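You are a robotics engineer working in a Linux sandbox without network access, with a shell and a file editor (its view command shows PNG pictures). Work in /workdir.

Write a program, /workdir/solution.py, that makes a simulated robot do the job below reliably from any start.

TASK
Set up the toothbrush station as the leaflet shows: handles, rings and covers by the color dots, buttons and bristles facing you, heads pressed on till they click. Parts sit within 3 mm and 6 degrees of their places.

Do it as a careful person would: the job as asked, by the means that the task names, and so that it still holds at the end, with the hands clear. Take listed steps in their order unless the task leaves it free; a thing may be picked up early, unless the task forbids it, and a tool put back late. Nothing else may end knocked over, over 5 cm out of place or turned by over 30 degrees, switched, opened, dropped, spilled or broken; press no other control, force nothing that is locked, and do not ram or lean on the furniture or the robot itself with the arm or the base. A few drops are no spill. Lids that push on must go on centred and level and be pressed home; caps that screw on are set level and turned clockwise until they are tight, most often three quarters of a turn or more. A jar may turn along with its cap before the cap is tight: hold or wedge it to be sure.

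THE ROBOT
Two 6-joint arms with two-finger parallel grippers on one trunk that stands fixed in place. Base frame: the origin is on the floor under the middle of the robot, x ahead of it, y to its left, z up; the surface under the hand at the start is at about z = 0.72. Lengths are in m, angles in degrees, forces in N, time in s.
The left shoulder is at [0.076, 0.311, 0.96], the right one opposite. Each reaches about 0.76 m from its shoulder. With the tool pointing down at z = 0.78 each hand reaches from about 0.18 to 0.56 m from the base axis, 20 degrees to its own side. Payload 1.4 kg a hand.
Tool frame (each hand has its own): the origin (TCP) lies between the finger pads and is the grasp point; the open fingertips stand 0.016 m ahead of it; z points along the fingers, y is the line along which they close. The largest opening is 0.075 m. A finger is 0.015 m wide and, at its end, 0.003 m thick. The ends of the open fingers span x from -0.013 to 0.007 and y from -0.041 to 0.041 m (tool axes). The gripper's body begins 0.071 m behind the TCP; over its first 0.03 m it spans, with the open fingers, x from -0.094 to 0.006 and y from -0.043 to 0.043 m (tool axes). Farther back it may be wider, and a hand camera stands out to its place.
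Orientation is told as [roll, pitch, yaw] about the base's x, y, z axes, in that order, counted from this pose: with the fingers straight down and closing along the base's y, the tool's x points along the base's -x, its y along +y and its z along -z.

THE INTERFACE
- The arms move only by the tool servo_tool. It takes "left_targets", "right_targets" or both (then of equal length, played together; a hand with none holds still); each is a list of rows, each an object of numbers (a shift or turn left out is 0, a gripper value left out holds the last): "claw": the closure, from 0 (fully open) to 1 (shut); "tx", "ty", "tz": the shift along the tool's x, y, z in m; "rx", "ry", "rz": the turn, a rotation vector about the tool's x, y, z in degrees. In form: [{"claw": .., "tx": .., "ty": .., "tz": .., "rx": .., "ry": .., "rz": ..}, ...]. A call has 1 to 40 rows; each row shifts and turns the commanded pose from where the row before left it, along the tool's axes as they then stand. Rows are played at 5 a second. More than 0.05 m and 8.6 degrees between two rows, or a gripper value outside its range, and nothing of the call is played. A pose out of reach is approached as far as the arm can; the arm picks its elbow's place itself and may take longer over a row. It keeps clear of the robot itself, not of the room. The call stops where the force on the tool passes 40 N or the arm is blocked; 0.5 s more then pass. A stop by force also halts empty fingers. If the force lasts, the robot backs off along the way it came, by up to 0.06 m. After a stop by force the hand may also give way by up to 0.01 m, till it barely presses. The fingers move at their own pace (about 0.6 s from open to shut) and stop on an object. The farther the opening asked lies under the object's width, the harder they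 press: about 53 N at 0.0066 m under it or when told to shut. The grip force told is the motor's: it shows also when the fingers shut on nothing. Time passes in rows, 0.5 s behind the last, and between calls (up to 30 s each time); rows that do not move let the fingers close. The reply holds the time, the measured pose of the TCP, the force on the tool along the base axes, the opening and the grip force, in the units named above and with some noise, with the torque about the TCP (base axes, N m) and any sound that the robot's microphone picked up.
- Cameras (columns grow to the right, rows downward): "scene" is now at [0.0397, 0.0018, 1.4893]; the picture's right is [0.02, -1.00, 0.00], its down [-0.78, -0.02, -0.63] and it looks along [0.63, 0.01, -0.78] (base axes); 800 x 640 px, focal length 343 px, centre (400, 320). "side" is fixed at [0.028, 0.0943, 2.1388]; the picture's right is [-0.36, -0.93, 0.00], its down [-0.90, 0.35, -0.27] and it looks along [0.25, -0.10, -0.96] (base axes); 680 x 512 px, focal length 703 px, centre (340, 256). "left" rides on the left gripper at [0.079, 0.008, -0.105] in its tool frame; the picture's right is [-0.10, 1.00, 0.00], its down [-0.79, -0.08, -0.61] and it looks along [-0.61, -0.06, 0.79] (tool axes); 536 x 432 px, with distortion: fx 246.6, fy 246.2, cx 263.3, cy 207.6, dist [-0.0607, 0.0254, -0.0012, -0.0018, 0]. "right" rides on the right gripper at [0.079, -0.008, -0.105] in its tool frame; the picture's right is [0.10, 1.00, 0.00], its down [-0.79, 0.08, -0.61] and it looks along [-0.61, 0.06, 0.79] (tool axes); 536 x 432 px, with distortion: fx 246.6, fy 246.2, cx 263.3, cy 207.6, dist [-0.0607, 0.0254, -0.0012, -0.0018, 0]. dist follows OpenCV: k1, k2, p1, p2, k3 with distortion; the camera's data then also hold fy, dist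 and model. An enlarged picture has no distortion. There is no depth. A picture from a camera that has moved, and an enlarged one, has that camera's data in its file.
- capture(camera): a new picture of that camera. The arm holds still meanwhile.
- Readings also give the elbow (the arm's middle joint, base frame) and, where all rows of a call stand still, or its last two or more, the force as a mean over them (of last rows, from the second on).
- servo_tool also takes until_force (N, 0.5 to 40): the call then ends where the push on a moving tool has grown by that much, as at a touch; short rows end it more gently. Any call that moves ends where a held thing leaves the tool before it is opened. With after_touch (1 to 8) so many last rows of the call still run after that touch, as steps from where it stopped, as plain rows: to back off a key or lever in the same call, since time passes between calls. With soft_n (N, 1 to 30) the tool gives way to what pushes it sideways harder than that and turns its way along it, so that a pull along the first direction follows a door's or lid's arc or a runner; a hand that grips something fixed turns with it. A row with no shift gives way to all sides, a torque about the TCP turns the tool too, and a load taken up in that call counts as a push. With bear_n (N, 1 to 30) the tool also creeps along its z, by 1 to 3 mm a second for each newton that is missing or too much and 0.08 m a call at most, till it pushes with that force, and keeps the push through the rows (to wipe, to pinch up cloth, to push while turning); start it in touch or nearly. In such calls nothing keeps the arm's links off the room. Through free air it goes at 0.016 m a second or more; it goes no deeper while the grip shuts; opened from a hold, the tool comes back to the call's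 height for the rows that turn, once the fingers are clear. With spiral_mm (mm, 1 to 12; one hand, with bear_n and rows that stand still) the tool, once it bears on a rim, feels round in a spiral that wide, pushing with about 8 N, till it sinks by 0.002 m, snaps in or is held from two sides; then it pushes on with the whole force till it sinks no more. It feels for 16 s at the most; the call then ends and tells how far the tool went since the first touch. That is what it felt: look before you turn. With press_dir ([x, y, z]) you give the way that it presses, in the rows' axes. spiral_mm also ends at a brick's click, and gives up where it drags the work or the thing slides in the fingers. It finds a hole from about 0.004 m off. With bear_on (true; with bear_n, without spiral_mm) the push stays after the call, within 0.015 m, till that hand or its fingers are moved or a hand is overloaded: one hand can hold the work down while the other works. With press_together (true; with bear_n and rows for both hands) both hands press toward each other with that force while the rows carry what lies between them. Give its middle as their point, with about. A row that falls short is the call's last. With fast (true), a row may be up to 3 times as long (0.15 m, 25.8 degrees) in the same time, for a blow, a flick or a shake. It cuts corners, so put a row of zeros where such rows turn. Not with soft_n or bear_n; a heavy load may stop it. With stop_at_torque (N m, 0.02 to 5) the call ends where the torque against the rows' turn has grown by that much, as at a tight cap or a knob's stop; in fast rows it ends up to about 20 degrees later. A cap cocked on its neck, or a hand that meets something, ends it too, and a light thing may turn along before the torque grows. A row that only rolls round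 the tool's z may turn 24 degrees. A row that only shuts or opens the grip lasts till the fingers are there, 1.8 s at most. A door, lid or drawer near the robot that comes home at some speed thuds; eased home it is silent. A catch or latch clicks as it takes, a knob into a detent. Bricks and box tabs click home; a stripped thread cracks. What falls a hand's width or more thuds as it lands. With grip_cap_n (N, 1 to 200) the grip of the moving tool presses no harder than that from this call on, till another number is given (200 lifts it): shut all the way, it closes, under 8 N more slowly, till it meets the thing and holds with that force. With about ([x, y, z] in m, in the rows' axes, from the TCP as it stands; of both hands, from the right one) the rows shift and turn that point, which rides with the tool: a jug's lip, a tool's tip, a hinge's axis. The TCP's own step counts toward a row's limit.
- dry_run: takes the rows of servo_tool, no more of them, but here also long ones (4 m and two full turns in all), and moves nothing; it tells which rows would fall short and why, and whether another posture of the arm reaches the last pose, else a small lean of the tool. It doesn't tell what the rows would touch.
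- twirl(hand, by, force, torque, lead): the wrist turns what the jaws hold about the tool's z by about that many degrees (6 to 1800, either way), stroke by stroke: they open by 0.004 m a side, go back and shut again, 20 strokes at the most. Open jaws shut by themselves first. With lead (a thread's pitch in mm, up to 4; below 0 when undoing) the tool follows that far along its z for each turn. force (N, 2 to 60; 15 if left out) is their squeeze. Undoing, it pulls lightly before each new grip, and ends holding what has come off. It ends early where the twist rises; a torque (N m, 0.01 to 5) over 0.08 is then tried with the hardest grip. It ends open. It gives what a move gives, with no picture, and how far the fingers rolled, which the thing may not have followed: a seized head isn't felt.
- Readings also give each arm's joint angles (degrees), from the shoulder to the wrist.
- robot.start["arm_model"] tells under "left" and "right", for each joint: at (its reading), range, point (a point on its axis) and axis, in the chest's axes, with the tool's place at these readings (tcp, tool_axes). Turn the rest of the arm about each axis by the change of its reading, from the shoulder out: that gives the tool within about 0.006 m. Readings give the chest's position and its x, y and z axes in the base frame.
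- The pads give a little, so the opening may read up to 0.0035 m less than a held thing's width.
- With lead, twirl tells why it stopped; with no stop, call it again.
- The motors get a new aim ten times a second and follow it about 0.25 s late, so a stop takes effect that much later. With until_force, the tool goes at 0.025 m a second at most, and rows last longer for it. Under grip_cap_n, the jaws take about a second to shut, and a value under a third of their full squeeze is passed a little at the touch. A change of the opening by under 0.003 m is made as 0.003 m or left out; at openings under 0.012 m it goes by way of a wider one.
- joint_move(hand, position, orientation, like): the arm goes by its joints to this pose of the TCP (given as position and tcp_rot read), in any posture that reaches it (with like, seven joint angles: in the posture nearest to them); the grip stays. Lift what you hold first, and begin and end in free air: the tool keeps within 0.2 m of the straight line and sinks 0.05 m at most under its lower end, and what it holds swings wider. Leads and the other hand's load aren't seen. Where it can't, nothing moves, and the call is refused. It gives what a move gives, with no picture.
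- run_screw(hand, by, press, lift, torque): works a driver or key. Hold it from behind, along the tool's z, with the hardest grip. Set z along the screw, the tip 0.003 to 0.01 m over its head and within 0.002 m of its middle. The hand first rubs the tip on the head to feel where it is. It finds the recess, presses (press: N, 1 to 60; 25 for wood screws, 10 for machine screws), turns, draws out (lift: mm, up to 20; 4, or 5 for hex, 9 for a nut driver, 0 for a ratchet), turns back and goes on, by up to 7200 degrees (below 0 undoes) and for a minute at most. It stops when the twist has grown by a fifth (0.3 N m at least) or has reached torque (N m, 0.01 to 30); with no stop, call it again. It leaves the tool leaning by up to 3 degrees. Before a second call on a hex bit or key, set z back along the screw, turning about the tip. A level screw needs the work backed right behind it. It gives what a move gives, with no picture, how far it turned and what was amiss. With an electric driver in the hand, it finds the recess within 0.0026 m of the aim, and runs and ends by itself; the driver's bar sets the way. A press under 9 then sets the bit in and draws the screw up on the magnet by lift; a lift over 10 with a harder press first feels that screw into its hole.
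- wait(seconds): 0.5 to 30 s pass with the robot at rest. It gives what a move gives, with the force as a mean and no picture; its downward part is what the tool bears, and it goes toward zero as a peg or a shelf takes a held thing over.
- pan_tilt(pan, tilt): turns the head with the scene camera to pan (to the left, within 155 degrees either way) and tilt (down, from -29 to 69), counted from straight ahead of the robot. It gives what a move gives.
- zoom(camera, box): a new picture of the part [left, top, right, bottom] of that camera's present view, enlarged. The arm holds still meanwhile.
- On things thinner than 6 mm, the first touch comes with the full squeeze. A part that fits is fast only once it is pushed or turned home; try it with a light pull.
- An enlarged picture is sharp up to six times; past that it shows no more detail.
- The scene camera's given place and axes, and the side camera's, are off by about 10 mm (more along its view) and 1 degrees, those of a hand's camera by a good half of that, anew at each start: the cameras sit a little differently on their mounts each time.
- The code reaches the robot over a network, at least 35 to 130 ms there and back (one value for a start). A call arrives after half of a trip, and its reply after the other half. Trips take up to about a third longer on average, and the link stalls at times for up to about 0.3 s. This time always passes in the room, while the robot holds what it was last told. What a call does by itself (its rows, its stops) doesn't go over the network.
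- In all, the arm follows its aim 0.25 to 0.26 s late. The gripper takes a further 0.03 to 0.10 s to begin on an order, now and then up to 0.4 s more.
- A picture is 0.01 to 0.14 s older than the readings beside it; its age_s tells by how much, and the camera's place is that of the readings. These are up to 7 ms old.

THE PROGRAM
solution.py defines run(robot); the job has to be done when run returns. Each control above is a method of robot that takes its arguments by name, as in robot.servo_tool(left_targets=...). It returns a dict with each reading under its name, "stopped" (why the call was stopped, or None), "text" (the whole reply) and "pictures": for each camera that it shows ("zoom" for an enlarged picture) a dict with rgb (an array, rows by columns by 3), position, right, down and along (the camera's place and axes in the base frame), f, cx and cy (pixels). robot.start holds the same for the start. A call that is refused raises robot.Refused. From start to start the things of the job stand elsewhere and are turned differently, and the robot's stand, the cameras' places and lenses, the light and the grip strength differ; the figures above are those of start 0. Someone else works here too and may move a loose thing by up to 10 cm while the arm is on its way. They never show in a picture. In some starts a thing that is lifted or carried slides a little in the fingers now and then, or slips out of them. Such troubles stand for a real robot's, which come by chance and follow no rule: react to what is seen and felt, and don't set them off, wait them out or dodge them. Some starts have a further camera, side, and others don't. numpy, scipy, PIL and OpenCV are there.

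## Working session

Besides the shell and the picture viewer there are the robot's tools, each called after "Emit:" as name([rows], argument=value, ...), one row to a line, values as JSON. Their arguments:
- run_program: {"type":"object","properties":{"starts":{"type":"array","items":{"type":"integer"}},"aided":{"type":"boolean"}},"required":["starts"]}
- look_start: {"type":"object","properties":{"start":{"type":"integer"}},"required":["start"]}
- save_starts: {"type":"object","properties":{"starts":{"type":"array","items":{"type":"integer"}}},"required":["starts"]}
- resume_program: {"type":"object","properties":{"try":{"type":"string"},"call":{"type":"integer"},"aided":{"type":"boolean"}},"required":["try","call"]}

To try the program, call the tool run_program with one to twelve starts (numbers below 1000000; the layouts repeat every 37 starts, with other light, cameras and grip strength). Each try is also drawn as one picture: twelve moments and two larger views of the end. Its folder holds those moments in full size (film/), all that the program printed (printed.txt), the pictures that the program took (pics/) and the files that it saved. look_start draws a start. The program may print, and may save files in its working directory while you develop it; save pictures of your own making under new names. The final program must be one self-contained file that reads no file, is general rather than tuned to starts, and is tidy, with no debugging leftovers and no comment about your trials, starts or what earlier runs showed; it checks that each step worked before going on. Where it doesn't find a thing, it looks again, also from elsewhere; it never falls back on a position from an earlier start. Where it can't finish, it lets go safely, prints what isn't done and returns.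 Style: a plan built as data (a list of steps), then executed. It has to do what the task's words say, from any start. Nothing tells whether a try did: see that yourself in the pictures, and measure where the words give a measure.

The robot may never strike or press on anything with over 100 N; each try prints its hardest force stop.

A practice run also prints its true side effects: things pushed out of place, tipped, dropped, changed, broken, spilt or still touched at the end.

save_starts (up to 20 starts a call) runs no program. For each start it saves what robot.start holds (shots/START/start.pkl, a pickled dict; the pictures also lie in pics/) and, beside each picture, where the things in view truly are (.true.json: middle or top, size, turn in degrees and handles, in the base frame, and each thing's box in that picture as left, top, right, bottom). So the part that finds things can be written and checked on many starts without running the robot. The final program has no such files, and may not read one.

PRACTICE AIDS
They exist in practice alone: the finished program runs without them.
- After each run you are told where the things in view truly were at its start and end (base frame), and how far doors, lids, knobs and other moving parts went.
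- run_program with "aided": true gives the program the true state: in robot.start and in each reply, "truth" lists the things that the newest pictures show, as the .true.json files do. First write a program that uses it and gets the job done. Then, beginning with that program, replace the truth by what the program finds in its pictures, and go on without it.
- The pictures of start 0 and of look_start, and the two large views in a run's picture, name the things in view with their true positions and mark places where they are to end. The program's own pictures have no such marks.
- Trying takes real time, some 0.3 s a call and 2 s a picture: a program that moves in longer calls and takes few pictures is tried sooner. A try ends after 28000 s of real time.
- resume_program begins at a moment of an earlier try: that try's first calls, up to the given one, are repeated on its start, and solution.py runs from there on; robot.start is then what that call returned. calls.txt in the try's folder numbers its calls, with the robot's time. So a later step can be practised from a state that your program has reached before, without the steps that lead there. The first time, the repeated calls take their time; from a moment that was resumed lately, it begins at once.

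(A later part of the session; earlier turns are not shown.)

```bash
cd /workdir && cat src/50_arm.py src/55_routes.py
```

```text
# ---------------------------------------------------------------- one arm

ROW_SHIFT, ROW_TURN, ROWS_PER_CALL = 48.0, 8.2, 40
LEVERS = np.radians([430, 450, 380, 260, 200, 110])     # mm at the hand for a degree of each joint
STIFFNESS = np.radians([80, 80, 80, 10, 10, 10]) * 1000     # N mm per degree

# Friction holds a joint still while its command lies within a band, in degrees.  The band widens
# and sags with the lever of the hand's weight about the joint.
HAND_WEIGHT_AT = np.array([-30, 0, -100])
FRICTION = np.array([0.47, 0.0, 0.78, 0.82, 0.88, 0.76])
FRICTION_PER_LEVER = np.array([0, 3.25, 1.3, 4.3, 4.3, 4.3]) / 1000
SAG_PER_LEVER = np.array([0, 0.5, 0.6, 0.4, 0.4, 0.4]) / 1000

# A one-row pulse of its command moves a joint by a share of what lies somewhat beyond that band.
PULSE_EXTRA = np.array([0.06, 0.12, 0.15, 0.24, 0.3, 0.29])
PULSE_SHARE = np.array([0.44, 0.75, 0.63, 0.46, 0.48, 0.53])
PULSE_SCATTER = np.array([0.16, 0.35, 0.25, 0.11, 0.08, 0.06])

# What the readings leave out: the base's shift and turn, lasting and passing joint offsets.
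ERROR_SIZES = np.array([14, 14, 14, 0.8, 0.8, 1.2] + [0.6, 0.6, 0.6, 3, 3, 3] + [0.25, 0.25, 0.25, 0.5, 0.5, 0.4])
PASSING = slice(12, 18)


def camera_pose(picture):
    axes = np.c_[picture["right"], picture["down"], picture["along"]]
    left, _, right = np.linalg.svd(axes)
    return pose(left @ right, 1000 * np.asarray(picture["position"]))


def tool_reading(reply, name):
    roll, pitch, yaw = reply[name + "_tcp_rot"]
    place = shift(*1000 * np.asarray(reply[name + "_position"]))
    return place @ turn(Z, yaw) @ turn(Y, pitch) @ turn(X, roll) @ FINGERS_DOWN


def span(a, b):
    """Roughly how far the hand travels between two postures."""
    return norm((a - b) * LEVERS)


class Arm:
    """Where an arm truly is, as far as pictures have shown, and how to make it go elsewhere."""

    def __init__(self, robot, name):
        self.robot, self.name, self.side = robot, name, SIDES[name]
        self.base = np.eye(4)
        self.error, self.covariance = np.zeros(len(ERROR_SIZES)), np.diag(ERROR_SIZES ** 2)
        self.lag, self.pulse_lag = np.zeros((2, 6)), np.array([-PULSE_EXTRA, PULSE_EXTRA])
        self.links = [Frame(pieces=pieces) for pieces in link_pieces()]
        self.tool = self.links[-1]
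        self.fingers = [Frame(parent=self.tool, pieces=finger_pieces(side)) for side in (1, -1)]
        self.link_bunches = {link: in_bunches(balls) for link, balls in link_balls(self.side).items()}
        self.finger_bunches = [in_bunches(finger_balls(side)) for side in (1, -1)]
        self.held, self.way_back, self.sounds = None, None, []
        self.command = tool_reading(robot.start, name)
        self.joints = solve_joints(self.side, self.command)
        self.absorb(robot.start)
        self.lens = robot.capture(camera=name)["pictures"][name]
        self.camera = Frame(inverse(self.reading) @ camera_pose(self.lens), self.tool)

    def links_at(self, joints, error=None):
        error = self.error if error is None else error
        base = from_twist(error[:6]) @ self.base
        return [base @ link for link in link_poses(self.side, joints + error[6:12] + error[PASSING])]

    def tool_at(self, joints, error=None):
        return self.links_at(joints, error)[-1]

    def joints_for(self, tool):
        base = from_twist(self.error[:6]) @ self.base
        return solve_joints(self.side, inverse(base) @ tool) - self.error[6:12] - self.error[PASSING]

    def error_slope(self):
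        back = inverse(self.tool_at(self.joints))
        return np.array([to_twist(back @ self.tool_at(self.joints, self.error + step)) * 100
                         for step in np.eye(len(self.error)) / 100]).T

    def refresh(self):
        for frame, link in zip(self.links, self.links_at(self.joints)):
            frame.local = link
        for finger, side in zip(self.fingers, (1, -1)):
            finger.local = shift(y=side * self.opening / 2)
        slope = self.error_slope()
        self.tool.covariance = slope @ self.covariance @ slope.T

    def absorb(self, reply):
        """Take in new readings; the farther the arm went, the less its passing errors are known."""
        self.reply = reply
        self.sounds.append(reply.get("heard") or "")
        self.reading = tool_reading(reply, self.name)
        self.opening = 1000 * reply[self.name + "_grip_width"]
        before, self.joints = self.joints, solve_joints(self.side, self.reading)
        kept = np.ones(len(self.error))
        kept[PASSING] = np.exp(-0.01 - span(before, self.joints) / 500)
        self.error = self.error * kept
        self.covariance = self.covariance * np.outer(kept, kept) + np.diag((1 - kept ** 2) * ERROR_SIZES ** 2)
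        self.refresh()

    def learn(self):
        """Take what a fit has found out about the tool's pose into the arm's errors."""
        slope = self.error_slope()
        before = slope @ self.covariance @ slope.T
        gain = self.covariance @ slope.T @ np.linalg.inv(before)
        for _ in range(3):
            self.error = self.error + gain @ to_twist(inverse(self.tool_at(self.joints)) @ self.tool.local)
        self.covariance = self.covariance - gain @ (before - self.tool.covariance) @ gain.T
        self.refresh()

    def rows_to(self, targets):
        rows, last = [], self.command
        for target in targets:
            step = to_twist(inverse(last) @ target)
            count = int(max(norm(step[:3]) / ROW_SHIFT, norm(step[3:]) / ROW_TURN)) + 1
            stops = [between(last, target, share) for share in np.linspace(0, 1, count + 1)]
            for start, end in zip(stops, stops[1:]):
                values = to_twist(inverse(start) @ end) / (1000, 1000, 1000, 1, 1, 1)
                rows.append((dict(zip(("tx", "ty", "tz", "rx", "ry", "rz"), values.tolist())), end))
            last = target
        return rows

    def play(self, commands, opening=None, **options):
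        """Send a list of joint commands, one for each row."""
        rows = self.rows_to(link_poses(self.side, commands)[-1])
        if opening is not None:
            rows[0][0]["claw"] = float(np.clip(1 - opening / WIDEST, 0, 1))
        calls = -(-len(rows) // ROWS_PER_CALL)
        for indices in np.array_split(np.arange(len(rows)), calls):
            try:
                reply = self.robot.servo_tool(**{self.name + "_targets": [rows[i][0] for i in indices]}, **options)
                self.command = rows[indices[-1]][1]
                self.absorb(reply)
                reasons = [reply["stopped"]] + [reply[key] for key in reply if "out of reach" in key]
            except self.robot.Refused as refusal:
                reasons = [f"refused, {refusal}"]
            if any(reasons):
                self.relax()
                raise Trouble(f"the {self.name} arm stopped: {next(filter(None, reasons))}")

    def relax(self, stopped=True):
        """Command the arm to be where it is.  A stop has done nearly that, should this be refused."""
        here = self.reading
        if stopped:
            self.command = here
        position, orientation, like = (self.reply[f"{self.name}_{key}"] for key in ("position", "tcp_rot", "joint angles"))
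        with suppress(self.robot.Refused):
            self.absorb(self.robot.joint_move(hand=self.name, position=position, orientation=orientation, like=like))
            self.command = here

    def commanded(self):
        return solve_joints(self.side, self.command)

    def levers(self, joints, point):
        """How far a point of the tool rises for a radian of each joint."""
        tools = link_poses(self.side, joints[..., None, :] + np.eye(7, 6) / 100)[-1]
        heights = apply(tools, point)[..., 2]
        return np.degrees(heights[..., :6] - heights[..., 6:]) * 100

    def band(self, joints):
        """The least and the greatest lead of their commands at which the joints stand still."""
        levers = self.levers(joints, HAND_WEIGHT_AT)
        middle, half = SAG_PER_LEVER * levers, FRICTION + FRICTION_PER_LEVER * abs(levers)
        if self.held is not None:
            centre = apply(self.held.local, Z * self.held.kind.height / 2)
            middle += self.held.kind.weight * self.levers(joints, centre) / STIFFNESS
        return np.array([middle - half + self.lag[0], middle + half + self.lag[1]])

    def neutral(self, joints):
        return joints + self.band(joints).mean(0)

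    def rest(self):
        self.play([self.neutral(self.joints)] * 2)

    def grip(self, opening, **options):
        self.play([self.commanded()], opening, **options)

    def follow(self, path, free=False):
        """Go through postures, one a row, leading each joint by as much as it trails.

        How much that is, is learned from the moves that end in free air.
        """
        steps = np.diff(np.vstack([self.joints, path]), axis=0)
        forward, band = (1 + np.tanh(steps / 0.04)) / 2, self.band(path)
        leading = path + band[0] * (1 - forward) + band[1] * forward
        commands = np.vstack([leading, leading[-1], self.neutral(path[-1])])
        self.play(np.where(steps.any(0), commands, self.commanded()))
        note("data", "follow", self, steps[-4:], leading[-1], path[-1], free)
        sure = free & (abs(steps[-4:].sum(0)) > 1.2)
        for way, moved in enumerate((steps[-1] < -0.1, steps[-1] > 0.1)):
            self.lag[way] += 0.15 * (sure & moved) * np.clip(path[-1] - self.joints, -0.4, 0.4)

    def nudge(self, change):
        """Move some joints by up to a degree, by a pulse of their command."""
        before, chosen, ways = self.joints, change != 0, ((change > 0).astype(int), np.arange(6))
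        pulse = before + (self.band(before) + self.pulse_lag)[ways] + change / PULSE_SHARE
        after = self.neutral(before + change)
        self.play(np.where(chosen, [pulse, after, after], self.commanded()))
        note("data", "nudge", self, before, pulse, change)
        self.pulse_lag[ways] += chosen * np.clip(0.35 * (before + change - self.joints) / PULSE_SHARE, -0.25, 0.25)
        self.pulse_lag = np.clip(self.pulse_lag, -1.5, 1.5)

    def motions(self, local):
        """The twist of a frame on the tool, in its own axes, for a degree of each joint."""
        back = inverse(self.tool_at(self.joints) @ local)
        return np.array([to_twist(back @ moved @ local) * 100 for moved in self.tool_at(self.joints + np.eye(6) / 100)]).T

    def settle(self, local, goal, weights, rounds=6):
        """Bring a frame on the tool to a goal, by nudging the joints that spoil least.

        The weights (6x6) turn the frame's offset from the goal into errors that may be up to 1.
        Returns how many nudges it took.
        """
        for done in range(rounds):
            errors = weights @ to_twist(inverse(goal) @ self.tool.world() @ local)
            slope, options = weights @ self.motions(local), []
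            for chosen in product((0, 1), repeat=6):
                columns = slope * chosen
                change = -np.linalg.solve(columns.T @ columns + 0.2 * np.eye(6), columns.T @ errors)
                left = np.r_[errors + slope @ change, 0.4 * change, (columns * PULSE_SCATTER).ravel()]
                options.append((left @ left + 0.03 * sum(chosen), change))
            expected, change = min(options, key=lambda option: option[0])
            note("settle", errors, change)
            if errors @ errors < max(1, 1.25 * expected):
                return done
            self.nudge(change / max(1, abs(change).max()))
        return rounds

    def sink(self, local, level):
        """Lower a frame on the tool to a level by the shoulder alone, which keeps it on a known arc."""
        for extra in (0.1, 0.4, 0.7):
            missing = (self.tool.world() @ local)[2, 3] - level
            if missing > 1.2:
                change = extra - missing / np.radians(self.levers(self.joints, local[:3, 3])[1])
                self.follow(self.joints + np.outer(np.linspace(0, change, 4)[1:], np.eye(6)[1]))

    def pushing(self, local, force):
        """The command that makes a frame on the tool push along its own -z with a force."""
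        return self.neutral(self.joints) - force * np.degrees(self.motions(local)[2]) / STIFFNESS

    def load(self):
        if self.held is not None:
            return in_bunches(np.vstack([solid.moved(self.held.local).balls() for solid in self.held.solids]))

    def gaps(self, joints, solids, opening=None, load=None):
        """How near the arm, and what it carries (bunches in the tool's frame), come to the solids."""
        links = self.links_at(np.nan_to_num(joints))
        half = np.asarray(self.opening if opening is None else opening) / 2
        placed = [(links[link], bunches) for link, bunches in self.link_bunches.items()]
        placed += [(links[-1] @ shift(y=side * half), bunches) for side, bunches in zip((1, -1), self.finger_bunches)]
        if load is not None:
            placed.append((links[-1], load))
        return clearance(placed, solids)

    def sight(self, tools, solids):
        """How near the solids come to the camera's line of sight to the fingers, for poses of the tool."""
        eye = self.camera.local[:3, 3]
        return clearance([(tools, in_bunches(ball_row(0.2 * eye, 0.85 * eye, 6)))], solids)

    def trunk(self):
        """The robot's own body, as this arm has to keep clear of it."""
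        solids = [box((-300, 162), (-424, 424), (500, 853), slack=-5), box((-300, 30), (-70, 70), (850, 1600))]
        solids += [rod(62, 850, 1000).moved(shift(62, 300 * side)) for side in (1, -1)]
        return [solid.moved(from_twist(self.error[:6]) @ self.base) for solid in solids]

    def solids(self):
        """The arm as an obstacle for the other one."""
        boxes = [(link, *np.c_[piece.points.min(0), piece.points.max(0)])
                 for link in self.links for piece in link.pieces]
        boxes += [(self.tool, (-70, 8), (-60, 60), (-62, 16)), (self.tool, (66, 110), (-28, 28), (-142, -98))]
        return [box(xs, ys, zs, slack=-8).moved(link.world()) for link, xs, ys, zs in boxes]


# ---------------------------------------------------------------- routes

def joint_line(start, end, step=6.0):
    return np.linspace(start, end, 2 + int(span(start, end) / step))


def tool_line(arm, start, end, step=3.0):
    """Postures that carry the tool straight from one pose to another."""
    twist = to_twist(inverse(start) @ end)
    count = 2 + int((norm(twist[:3]) + 2 * norm(twist[3:])) / step)
    return arm.joints_for(np.array([start @ from_twist(twist * share) for share in np.linspace(0, 1, count)]))


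def paced(path, gaps, top_speed=45.0):
    """One posture a row along a finely divided path: slow near things and at the ends."""
    steps = span(path[1:], path[:-1]) + 1e-9
    gone = np.r_[0, np.cumsum(steps)]
    speed = np.clip(4 + 1.2 * gaps, 5, top_speed)
    speed[[0, -1]] = np.minimum(speed[[0, -1]], (8, 4))
    speed = np.sqrt((speed[:, None] ** 2 + 16 * abs(gone[:, None] - gone)).min(0))
    rows = np.r_[0, np.cumsum(steps * 2 / (speed[1:] + speed[:-1]))]
    at = np.linspace(0, rows[-1], int(rows[-1]) + 2)[1:]
    return np.array([np.interp(at, rows, column) for column in path.T]).T


def clear_stretches(starts, ends, is_clear):
    """Each straight line between postures as far as it is clear, and whether that is all of it."""
    lines = [joint_line(start, end) for start, end in zip(starts, ends)]
    flags = np.split(is_clear(np.vstack(lines)), np.cumsum([len(line) for line in lines])[:-1])
    return [line[:np.argmin(np.r_[clear, False])] for line, clear in zip(lines, flags)], np.array([clear.all() for clear in flags])


def branch_out(arm, tree, is_clear, random, count=40):
    """Add ways to a tree of ways: from their tips mostly upward and back along the fingers."""
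    ways = [tree[index] for index in random.integers(len(tree), size=count)]
    tips = np.array([way[-1] for way in ways])
    up, back = random.uniform(0, 1, (2, count)) ** 2 * 160
    aside = random.normal(0, 1, (2, count)) * random.uniform(0, 70, count)
    targets = arm.joints_for(shift(*aside, up) @ arm.tool_at(tips) @ shift(z=-back))
    targets = np.where(np.isnan(targets), tips, targets) + random.normal(0, 12, (count, 6)) * (random.uniform(size=(count, 1)) < 0.3)
    stretches, _ = clear_stretches(tips, np.clip(targets, JOINT_RANGE[:, 0] + 3, JOINT_RANGE[:, 1] - 3), is_clear)
    new = [way + [stretch[-2]] for way, stretch in zip(ways, stretches) if len(stretch) > 4]
    tree += new
    return new


def shortened(way, is_clear):
    """The shortest clear path through some of the corners of a way and the middles of its legs."""
    nodes = np.vstack([way[0], *(np.linspace(a, b, 3)[1:] for a, b in zip(way, way[1:]))])
    first, second = np.triu_indices(len(nodes), 1)
    usable = clear_stretches(nodes[first], nodes[second], is_clear)[1] | (second - first == 1)
    costs = np.zeros((len(nodes), len(nodes)))
    costs[first, second] = usable * (span(nodes[first], nodes[second]) + 40)
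    previous, stops = dijkstra(costs, indices=0, return_predecessors=True)[1], [len(nodes) - 1]
    while stops[0]:
        stops.insert(0, previous[stops[0]])
    return np.vstack([joint_line(nodes[a], nodes[b]) for a, b in zip(stops, stops[1:])])


def find_route(arm, goal, gaps, wanted, rounds, random):
    """A finely divided path to a posture that keeps the wanted gap, or None.

    gaps rates postures.  Near its ends the path may be as tight as they are.
    """
    ends = np.array([arm.joints, goal])
    end_gaps = gaps(ends)

    def is_clear(postures):
        away = span(postures[:, None], ends)
        return gaps(postures) >= np.minimum(wanted, (end_gaps - 1.5 + 0.12 * np.maximum(away - 20, 0)).min(1))

    if is_clear(joint_line(*ends)).all():
        return joint_line(*ends)
    trees = [[[end]] for end in ends]
    for _ in range(rounds):
        forth, back = (branch_out(arm, tree, is_clear, random) + tree[:1] for tree in trees)
        pairs = [(a, trees[1][index]) for a in forth for index in random.integers(len(trees[1]), size=1)]
        pairs += [(min(trees[0], key=lambda a: span(a[-1], b[-1])), b) for b in back]
        _, joined = clear_stretches([a[-1] for a, _ in pairs], [b[-1] for _, b in pairs], is_clear)
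        ways = [np.array(a + b[::-1]) for (a, b), clear in zip(pairs, joined) if clear]
        if ways:
            return shortened(min(ways, key=lambda way: span(way[1:], way[:-1]).sum()), is_clear)
    return None
```

```bash
cd /workdir && cat src/60_scene.py && cat ed.py && cat sm.py
```

```text
# ---------------------------------------------------------------- what stands where

TABLE_HEIGHT = 720.0
HEAD_AIMS = ((0, 62), (0, 45), (25, 55), (-25, 55))
MAT = ((-100.5, 196), (-396, 396))
SUPPORTS = ((0.0, (-65, 65), (-130, 130)), (MAT_Z, (-104, 200), (-400, 400)), (TABLE_Z, (-999, 999), (-999, 999)))
MAT_HALVES = [corners((-130, 330), ys, (TABLE_Z, 20)) for ys in ((20, 480), (-480, -20))]
TABLE_HALVES = [corners((-170, 560), ys, (TABLE_Z, 20)) for ys in ((0, 620), (-620, 0))]
HEADINGS = turn(Z, np.arange(0, 360, 15))
RESTS = {"upright": pose()[None], "lying": HEADINGS @ turn(Y, 90),
         "leaning": HEADINGS @ turn(Y, 45), "upside down": turn(X, 180)[None]}
# For each way to rest: the doubt of height, tilt and heading, and how much less likely it is.
REST_DOUBTS = {"upright": (1, 0.7, 0, 0), "lying": (1, 3, 8, 0.08),
               "leaning": (5, 12, 12, 0.15), "upside down": (1, 0.7, 0, 0.12)}
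LEAFLET_LEAN = turn(Y, 29)
WELL_SHOWN = 0.68


def fixtures():
    """The table with its basket, the mat, the station and the leaflet (origin at its foot)."""
    basket = (101, 388), (-603, -420), (TABLE_Z, 24)
    table = Frame(pieces=[block("wood", (-162, 578), (-600, 600), (-70, TABLE_Z), edges=False),
                          block("paper", *basket, edges=False)],
                  solids=[box((-165, 600), (-620, 620), (-120, TABLE_Z), slack=4), box(*basket)])
    mat = Frame(pieces=[block("mat", *MAT, (MAT_Z - 0.1, MAT_Z))],
                solids=[box(*SUPPORTS[1][1:], (-60, MAT_Z), slack=4)])
    station = Frame(pieces=station_pieces(), solids=[box(*SUPPORTS[0][1:], (-60, 0), slack=3)])
    sheet = corners((0, 0.1), (-211, 211), (0, 307))
    leaflet = Frame(shift(230, 0, TABLE_Z), pieces=[Piece("paper", apply(LEAFLET_LEAN, sheet))],
                    solids=[box((-1, 60), (-214, 214), (0, 310)).moved(LEAFLET_LEAN)])
    return table, mat, station, leaflet


class Scene:
    """The robot's picture of the table, and the ways to keep it true."""

    def __init__(self, robot):
        self.robot = robot
        self.arms = [Arm(robot, name) for name in SIDES]
        self.table, self.mat, self.station, self.leaflet = self.fixtures = fixtures()
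        self.stands = []
        self.parts = [Part(sort, colour) for sort in KINDS for colour in
                      (BRUSH_COLOURS if sort in ("handle", "ring", "cover") else [None] * (4 if sort == "head" else 1))]
        self.head, self.dots = Frame(), {}
        self.lenses = {arm.name: arm.lens for arm in self.arms}
        self.cameras = {"scene": self.head} | {arm.name: arm.camera for arm in self.arms}
        self.gains = dict.fromkeys(self.cameras, np.ones(3, np.float32))
        self.stand_at(shift(-350, 0, TABLE_Z - TABLE_HEIGHT))

    def stand_at(self, base):
        self.base = base
        for arm in self.arms:
            arm.base = base
            arm.refresh()

    def seen(self):
        return [part for part in self.parts if part.state != "unseen"]

    def bodies(self):
        """Everything that shows in pictures."""
        limbs = [limb for arm in self.arms for limb in arm.links + arm.fingers if limb.pieces]
        return [*self.fixtures, *self.seen(), *limbs]

    def obstacles(self, arm, but=()):
        things = [thing for thing in (*self.fixtures, *self.stands, *self.seen()) if thing not in but]
        return [solid for thing in things for solid in thing.placed_solids()] + arm.trunk()

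    def other(self, arm):
        return next(other for other in self.arms if other is not arm)

    def holder(self):
        return next((arm for arm in self.arms if arm.held), None)

    def view_of(self, camera, picture):
        return View(balanced(picture["rgb"], self.gains[camera]), picture["f"],
                    (picture["cx"] - 0.5, picture["cy"] - 0.5), self.cameras[camera])

    def picture(self, camera, points=None, margin=12.0):
        """A picture that holds the points, as much enlarged as they allow; all the view without."""
        lens = self.lenses[camera]
        size = np.array(lens["rgb"].shape[1::-1], float)
        middle, half = size / 2, size / 2
        if points is not None:
            local = apply(inverse(self.cameras[camera].world()), points)
            depth = np.maximum(local[:, 2:], 20)
            pixels = lens["f"] * local[:, :2] / depth + (lens["cx"], lens["cy"])
            spare = margin * lens["f"] / np.median(depth)
            low, high = np.clip(pixels.min(0) - spare, 0, size), np.clip(pixels.max(0) + spare, 0, size)
            half = half * np.clip(max((high - low) / size), 1 / 6, 1)
            middle = np.clip((low + high) / 2, half, size - half)
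        reply = self.robot.zoom(camera=camera, box=np.r_[middle - half, middle + half].tolist())
        return self.view_of(camera, reply["pictures"]["zoom"])

    def balance(self, camera, view):
        """Correct a camera's colour cast by the mat's known colour."""
        evidence = Evidence(view, self.bodies())
        shown = evidence.view.image[evidence.known == COLOURS.index("mat")]
        tint = np.median(shown, 0) if len(shown) > 300 else MAT_TINT
        gains = self.gains[camera] * MAT_TINT * tint.mean() / tint
        if tint[1] > 0.95 * tint[0]:
            gains = np.clip(gains / gains.mean(), 0.75, 1.33).astype(np.float32)
            self.gains[camera], view.image = gains, balanced(view.image, gains / self.gains[camera])

    @staticmethod
    def slide(body, evidence, reach):
        """Slide a body along its level to where its colours show best; returns the area that agrees."""
        anchor = body.local[:3, 3]
        offset, score, _ = evidence.match(body, reach)
        body.local = pose(body.local[:3, :3], evidence.view.on_level(evidence.view.project(anchor) + offset, anchor[2]))
        return score

    def find_station(self):
        """Find the station with the head's camera and make it the origin; False if it doesn't show."""
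        for pan, tilt in HEAD_AIMS:
            self.robot.pan_tilt(pan=pan, tilt=tilt)
            self.robot.wait(seconds=0.5)
            self.lenses["scene"] = self.robot.capture(camera="scene")["pictures"]["scene"]
            told = camera_pose(self.lenses["scene"])
            self.head.local = self.base @ told
            view = self.picture("scene")
            self.balance("scene", view)
            evidence, guesses = Evidence(view, []), []
            for yaw in range(-30, 31, 6):
                guess = Frame(turn(Z, yaw), pieces=self.station.pieces + self.mat.pieces)
                self.slide(guess, evidence, 300)
                guesses.append((self.slide(guess, evidence, 40), guess.local))
            self.head.reset(inverse(max(guesses, key=lambda guess: guess[0])[1]) @ self.head.local, 10, 1)
            self.head.doubt(10, (0, 0, 3), about=apply(inverse(self.head.local), np.zeros(3)))
            self.balance("scene", view)
            marks = [self.station, self.mat]
            fit([view], marks, [self.head], marks, 30)
            self.head.doubt(3, 0.3)
            views = [view, self.picture("scene", self.station.points())]
            if fit(views, marks, [self.head], marks, 5)[self.station][0] > 0.6:
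                found = self.head.local @ inverse(told)
                level = turn(Z, heading_of(found))
                self.stand_at(shift(*self.head.local[:3, 3] - apply(level, told[:3, 3])) @ level)
                self.read_dots(views[1])
                self.find_leaflet(view)
                return True
        return False

    def read_dots(self, view):
        spots = view.project(np.array([apply(shift(DOT_ROW, y), circle(3, 0, 12)) for y in BRUSH_PLACES]))
        colours = np.median(view.sample(spots), 1)[:, None]
        hues = cv2.cvtColor(colours, cv2.COLOR_RGB2HSV)[..., 0]
        places, choices = linear_sum_assignment(abs(wrap(hues - COLOUR_TABLE[:len(BRUSH_COLOURS), 0])))
        self.dots = {BRUSH_COLOURS[choice]: BRUSH_PLACES[place] for place, choice in zip(places, choices)}

    def find_leaflet(self, view):
        evidence = Evidence(view, [self.table, self.mat, self.station])
        for reach in (120, 30):
            self.slide(self.leaflet, evidence, reach)
        self.leaflet.doubt((15, 15, 1), (0.2, 2, 3))
        fit([view], [self.leaflet], [self.leaflet], self.fixtures, 25)

    def lay(self, part, orientation, view, pixel):
        """Put a part, turned so, on whatever lies behind a pixel, with its middle on that pixel."""
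        centred = orientation @ shift(z=-part.kind.height / 2)
        part.local = centred
        above = -part.points()[:, 2].min() + part.kind.peg * (not part.touched)
        for level, xs, ys in SUPPORTS:
            middle = view.on_level(pixel, level + above)
            if xs[0] < middle[0] < xs[1] and ys[0] < middle[1] < ys[1]:
                break
        part.local = shift(*middle) @ centred

    def best_rest(self, part, evidence, pixel, orientations, reach):
        """Lay a part near a pixel in that of the orientations which its colours speak for most."""
        guesses = []
        for orientation in orientations:
            self.lay(part, orientation, evidence.view, pixel)
            offset, score, _ = evidence.match(part, reach)
            guesses.append((score, pixel + offset, orientation))
        score, pixel, orientation = max(guesses, key=lambda guess: guess[0])
        self.lay(part, orientation, evidence.view, pixel)
        return score, pixel, orientation

    def merit(self, part, views, evidence, most=0.0):
        """Fit a part from where it is guessed to be, and rate the outcome by its outline and its colours."""
        share, length = fit(views, [part], [part], self.bodies() + [part], 6)[part]
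        _, score, area = evidence.match(part)
        framed = evidence.view.contains(evidence.view.project(part.points())).all()
        note(part, share, length, score / max(area, 40), most)
        return share * min(1, length / 40) * np.clip(score / max(most, 0.6 * area, 1), 0, 1) * (0.5 + 0.5 * framed)

    def explain(self, part, views, evidence, seed):
        """How well the part explains a patch of colour, and its likeliest pose there with its doubt."""
        kind, found = part.kind, [(0, None, None)]
        rolls = turn(Z, np.arange(0, kind.period or 1, 15))
        guesses = {rest: self.best_rest(part, evidence, seed, RESTS[rest], 8 + kind.height / 2) for rest in kind.rests}
        most = max(score for score, *_ in guesses.values())
        for rest, (score, pixel, orientation) in guesses.items():
            if score < max(40, 0.4 * most):
                continue
            self.best_rest(part, evidence, pixel, orientation @ rolls, 8)
            height, tilt, heading, rarity = REST_DOUBTS[rest]
            part.reset(part.local, (3, 3, height), (tilt, tilt, heading), about=Z * kind.height / 2)
            part.doubt(0, (0, 0, 10 * bool(kind.period)), axes=part.local)
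            found.append((self.merit(part, views, evidence, most) - rarity, part.local, part.covariance))
        return max(found, key=lambda guess: guess[0])

    def explain_at_home(self, part, views, evidence):
        """The same for a part that may be in or on its home, turned in any way."""
        found = []
        for heading, height in product(np.arange(0, part.kind.period or 1, 30), (0, 8)):
            part.reset(part.home.pose() @ turn(Z, heading) @ shift(z=height), (1.5, 1.5, 4), (4, 4, 15 * bool(part.kind.period)))
            found.append((self.merit(part, views, evidence), part.local, part.covariance))
        return max(found, key=lambda guess: guess[0])

    def find(self, alike, views, evidences):
        """Look for unseen parts that look alike, wherever their colours show."""
        found = []
        for evidence in evidences:
            found += [(*self.explain_at_home(part, views, evidence), part) for part in alike if part.touched and part.home]
            for seed in evidence.seeds(alike[0], 2 + 2 * len(alike)):
                found.append((*self.explain(alike[0], views, evidence, seed), None))
                if len(alike) == 1 and found[-1][0] > 0.7:
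                    break
        taken = []
        for merit, local, covariance, owner in sorted(found, key=lambda guess: -guess[0]):
            part = owner or next((part for part in alike if part not in taken), None)
            if merit < 0.35 or part is None:
                break
            middle = apply(local, Z * part.kind.height / 2)
            if part not in taken and all(norm(other.middle() - middle) > 20 for other in taken):
                part.local, part.covariance, part.state = local, covariance, "loose"
                part.attach(owner and owner.home.host())
                taken.append(part)
                for evidence in evidences:
                    evidence.include(part)

    def is_gone(self, part, views):
        """Whether the views show that a part is no longer there.  If it has only shifted, it is followed."""
        views = [view for view in views if view.contains(view.project(part.points()), 8).all()]
        outlines = [Outline(view, part, self.bodies()) for view in views]
        outlines = [outline for outline in outlines if len(outline.points) >= 8]
        for outline in outlines:
            outline.search(3)
        share, length = support(outlines, 2.0)
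        if length < 40 or share > 0.5:
            return False
        shifted = Frame(part.world(), pieces=part.pieces)
        shifted.doubt((6, 6, 0.5), 0.5)
        others = [body for body in self.bodies() if body is not part]
        if fit(views, [shifted], [shifted], others + [shifted], 10)[shifted][0] < 0.55:
            return True
        if norm((shifted.local - part.world())[:3, 3]) > 8:
            part.attach(None)
            part.local, part.covariance = shifted.local, shifted.covariance
        return False

    def survey(self, views, forget=True):
        """Look for the unseen parts and for loose ones that the views show to be gone.

        Returns those that were gone and don't show elsewhere; unless forgotten, they stay as they were.
        """
        gone = {part: (part.parent, part.local, part.covariance) for part in self.parts
                if part.state == "loose" and self.is_gone(part, views)}
        for part in gone:
            part.lose()
        missing = [part for part in self.parts if part.state == "unseen"]
        if missing:
            evidences = [Evidence(view, self.bodies()) for view in views]
            for _, alike in groupby(missing, lambda part: (part.sort, part.sort == "head" or part.colour)):
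                self.find(list(alike), views, evidences)
        note("survey", self, views, gone, missing)
        lost = [part for part in gone if part.state == "unseen"]
        if not forget:
            for part in lost:
                part.parent, part.local, part.covariance = gone[part]
                part.state = "loose"
        return lost

    def overview(self, regions=MAT_HALVES, forget=True):
        return self.survey([self.picture("scene", region, 0) for region in regions], forget)

    def look(self, arm, parts, points, reach, overhead=False, marks=()):
        """Correct where the hand and the parts are by new pictures.

        Returns the share of the first part's outline that they bear out; 0 if they don't match.
        """
        views = [self.picture(camera, points) for camera in [arm.name] + ["scene"] * overhead]
        free, targets, bodies = [arm.tool, *parts], [self.station, *parts, *marks], self.bodies()
        before = [(frame.local, frame.covariance) for frame in free]
        note("looking", self, arm, views, parts, marks, reach)
        outcomes = [(0.0, before)]
        for widening in (1, 3):
            for frame, (local, covariance) in zip(free, before):
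                frame.local, frame.covariance = local, covariance * widening ** 2
            shares = fit(views, targets, free, bodies, reach * widening)
            note("look", views, targets, bodies, shares, free, before)
            (share, length), (station_share, station_length) = shares[parts[0]], shares[self.station]
            if share > max(0.38, outcomes[-1][0] + 0.1) and length > 15 and (station_share > 0.5 or station_length < 60):
                outcomes.append((share, [(frame.local, frame.covariance) for frame in free]))
            if outcomes[-1][0] > WELL_SHOWN:
                break
        share, after = outcomes[-1]
        for frame, (local, covariance) in zip(free, after):
            frame.local, frame.covariance = local, covariance
        if share:
            arm.learn()
        return share

    def reconsider(self, arm, part, keep):
        """Seek a part anew with a hand's camera.  If it isn't found it is unseen, or else kept as it was."""
        before = part.parent, part.local, part.covariance
        view = self.picture(arm.name, part.middle() + corners(*[(-110, 110)] * 3))
        part.lose()
        self.survey([view], forget=False)
        if part.state == "unseen" and keep:
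            (part.parent, part.local, part.covariance), part.state = before, "loose"

    def calibrate_camera(self, arm):
        """Find how the hand's camera sits on its mount, from pictures of the fingers."""
        shots = []
        for opening in (25, 60):
            arm.grip(opening)
            arm.rest()
            tips = apply(arm.tool.world(), corners((-30, 10), (-45, 45), (-30, 20)))
            shots.append((self.picture(arm.name, tips), [Frame(finger.local, arm.tool, finger.pieces) for finger in arm.fingers]))
        for reach, doubt in ((14, (7, 0.7)), (3, (3, 0.5))):
            arm.camera.reset(arm.camera.local, *doubt)
            shares = [fit([view], fingers, [arm.camera], fingers + [arm.tool], reach) for view, fingers in shots]
        note("camera", arm, shares)
        if min(share for found in shares for share, _ in found.values()) < 0.35:
            raise Trouble(f"the {arm.name} camera doesn't show its fingers")

    def calibrate_arm(self, arm):
        """Find where the hand is, from a picture of the station."""
        view, marks, bodies = self.picture(arm.name, self.station.points(), 70), [self.station, self.mat], self.bodies()
        guess = Frame(pieces=self.station.pieces + self.mat.pieces)
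        self.balance(arm.name, view)
        self.slide(guess, Evidence(view, arm.fingers), 80)
        arm.tool.local = inverse(guess.local) @ arm.tool.local
        prior = arm.tool.covariance
        for reach in (20, 4):
            arm.tool.covariance = prior
            arm.tool.doubt(3, 0.3)
            shares = fit([view], marks, [arm.tool], bodies, reach)
        note("look", [view], marks, bodies, shares, [arm.tool], [(arm.tool_at(arm.joints), prior)])
        if shares[self.station][0] < 0.6:
            arm.refresh()
            return False
        arm.tool.doubt(0.3, 0.05)
        arm.learn()
        self.balance(arm.name, view)
        return True


def edit(p,*pairs):
    p='/workdir/src/'+p if '/' not in p else p
    s=open(p).read()
    for a,b in pairs:
        if isinstance(a,tuple):
            assert s.count(a[0])==1,(p,a[0],s.count(a[0])); i=s.index(a[0]); j=s.index(a[1],i) if a[1] else len(s); s=s[:i]+b+s[j:]
        else:
            assert s.count(a)==1,(p,a,s.count(a)); s=s.replace(a,b)
    open(p,'w').write(s)
"""dev: summary of runs: python sm.py PREFIX..."""
import sys,glob,re
for pre in sys.argv[1:]:
  for d in sorted(glob.glob(f'/workdir/runs/{pre}*')):
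    out=[];prev=None;last=''
    try: L=open(d+'/log.txt').read().split('\n')
    except OSError: continue
    for i,l in enumerate(L):
        l=re.sub(r' +',' ',l).strip(); k=re.match(r'(\d+) \d+s (.*)',l); n,t=k.groups() if k else('',l)
        if t.startswith('placed'):
            name=re.match(r'placed (.*?) \[',t).group(1)
            if name==last: out.append(f'{n} AGAIN {name} after {lastv}')
            last,lastv=name,t[t.index('['):]; continue
        if t.startswith('review'):
            v=[float(x) for x in re.findall(r'-?[\d.]+',t)]
            if v[0]>55 and max(map(abs,v[1:4]))<2.2 and max(map(abs,v[4:6]))<3.5: continue
        elif t.startswith('put'):
            if ' home ' in t: continue
            t=re.sub(r'\.0\b','',t)
        elif t.startswith('EVENT'):
            if 'heard: snap stopped: None' in t: continue
        elif t.startswith('FINAL'):
            P=[x.split() for x in t[6:].split('; ')]
            t='FINAL '+' '.join(p[1][:2]+':'+p[3][1:]+('/'+p[4] if int(p[4][1:])>2 else '')+(p[2] if p[1]=='head' and p[2]!='z902' else '') if p[1] in('handle','head','case') else p[0]+p[1][:3]+'/'+p[4] for p in P if len(p)==5 and (p[1] in('handle','head','case') or int(p[4][1:])>2))
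        elif not re.match(r'TROUBLE|SURVEY|REFUSED|Traceback|\w*Error|cpu',t): continue
        if t!=prev: out.append(f'{n} {t[:150]}')
        prev=t
    print('==',d.split('/')[-1]); print('\n'.join(out[:22]+(['...']+out[-3:] if len(out)>25 else out[22:])))
```

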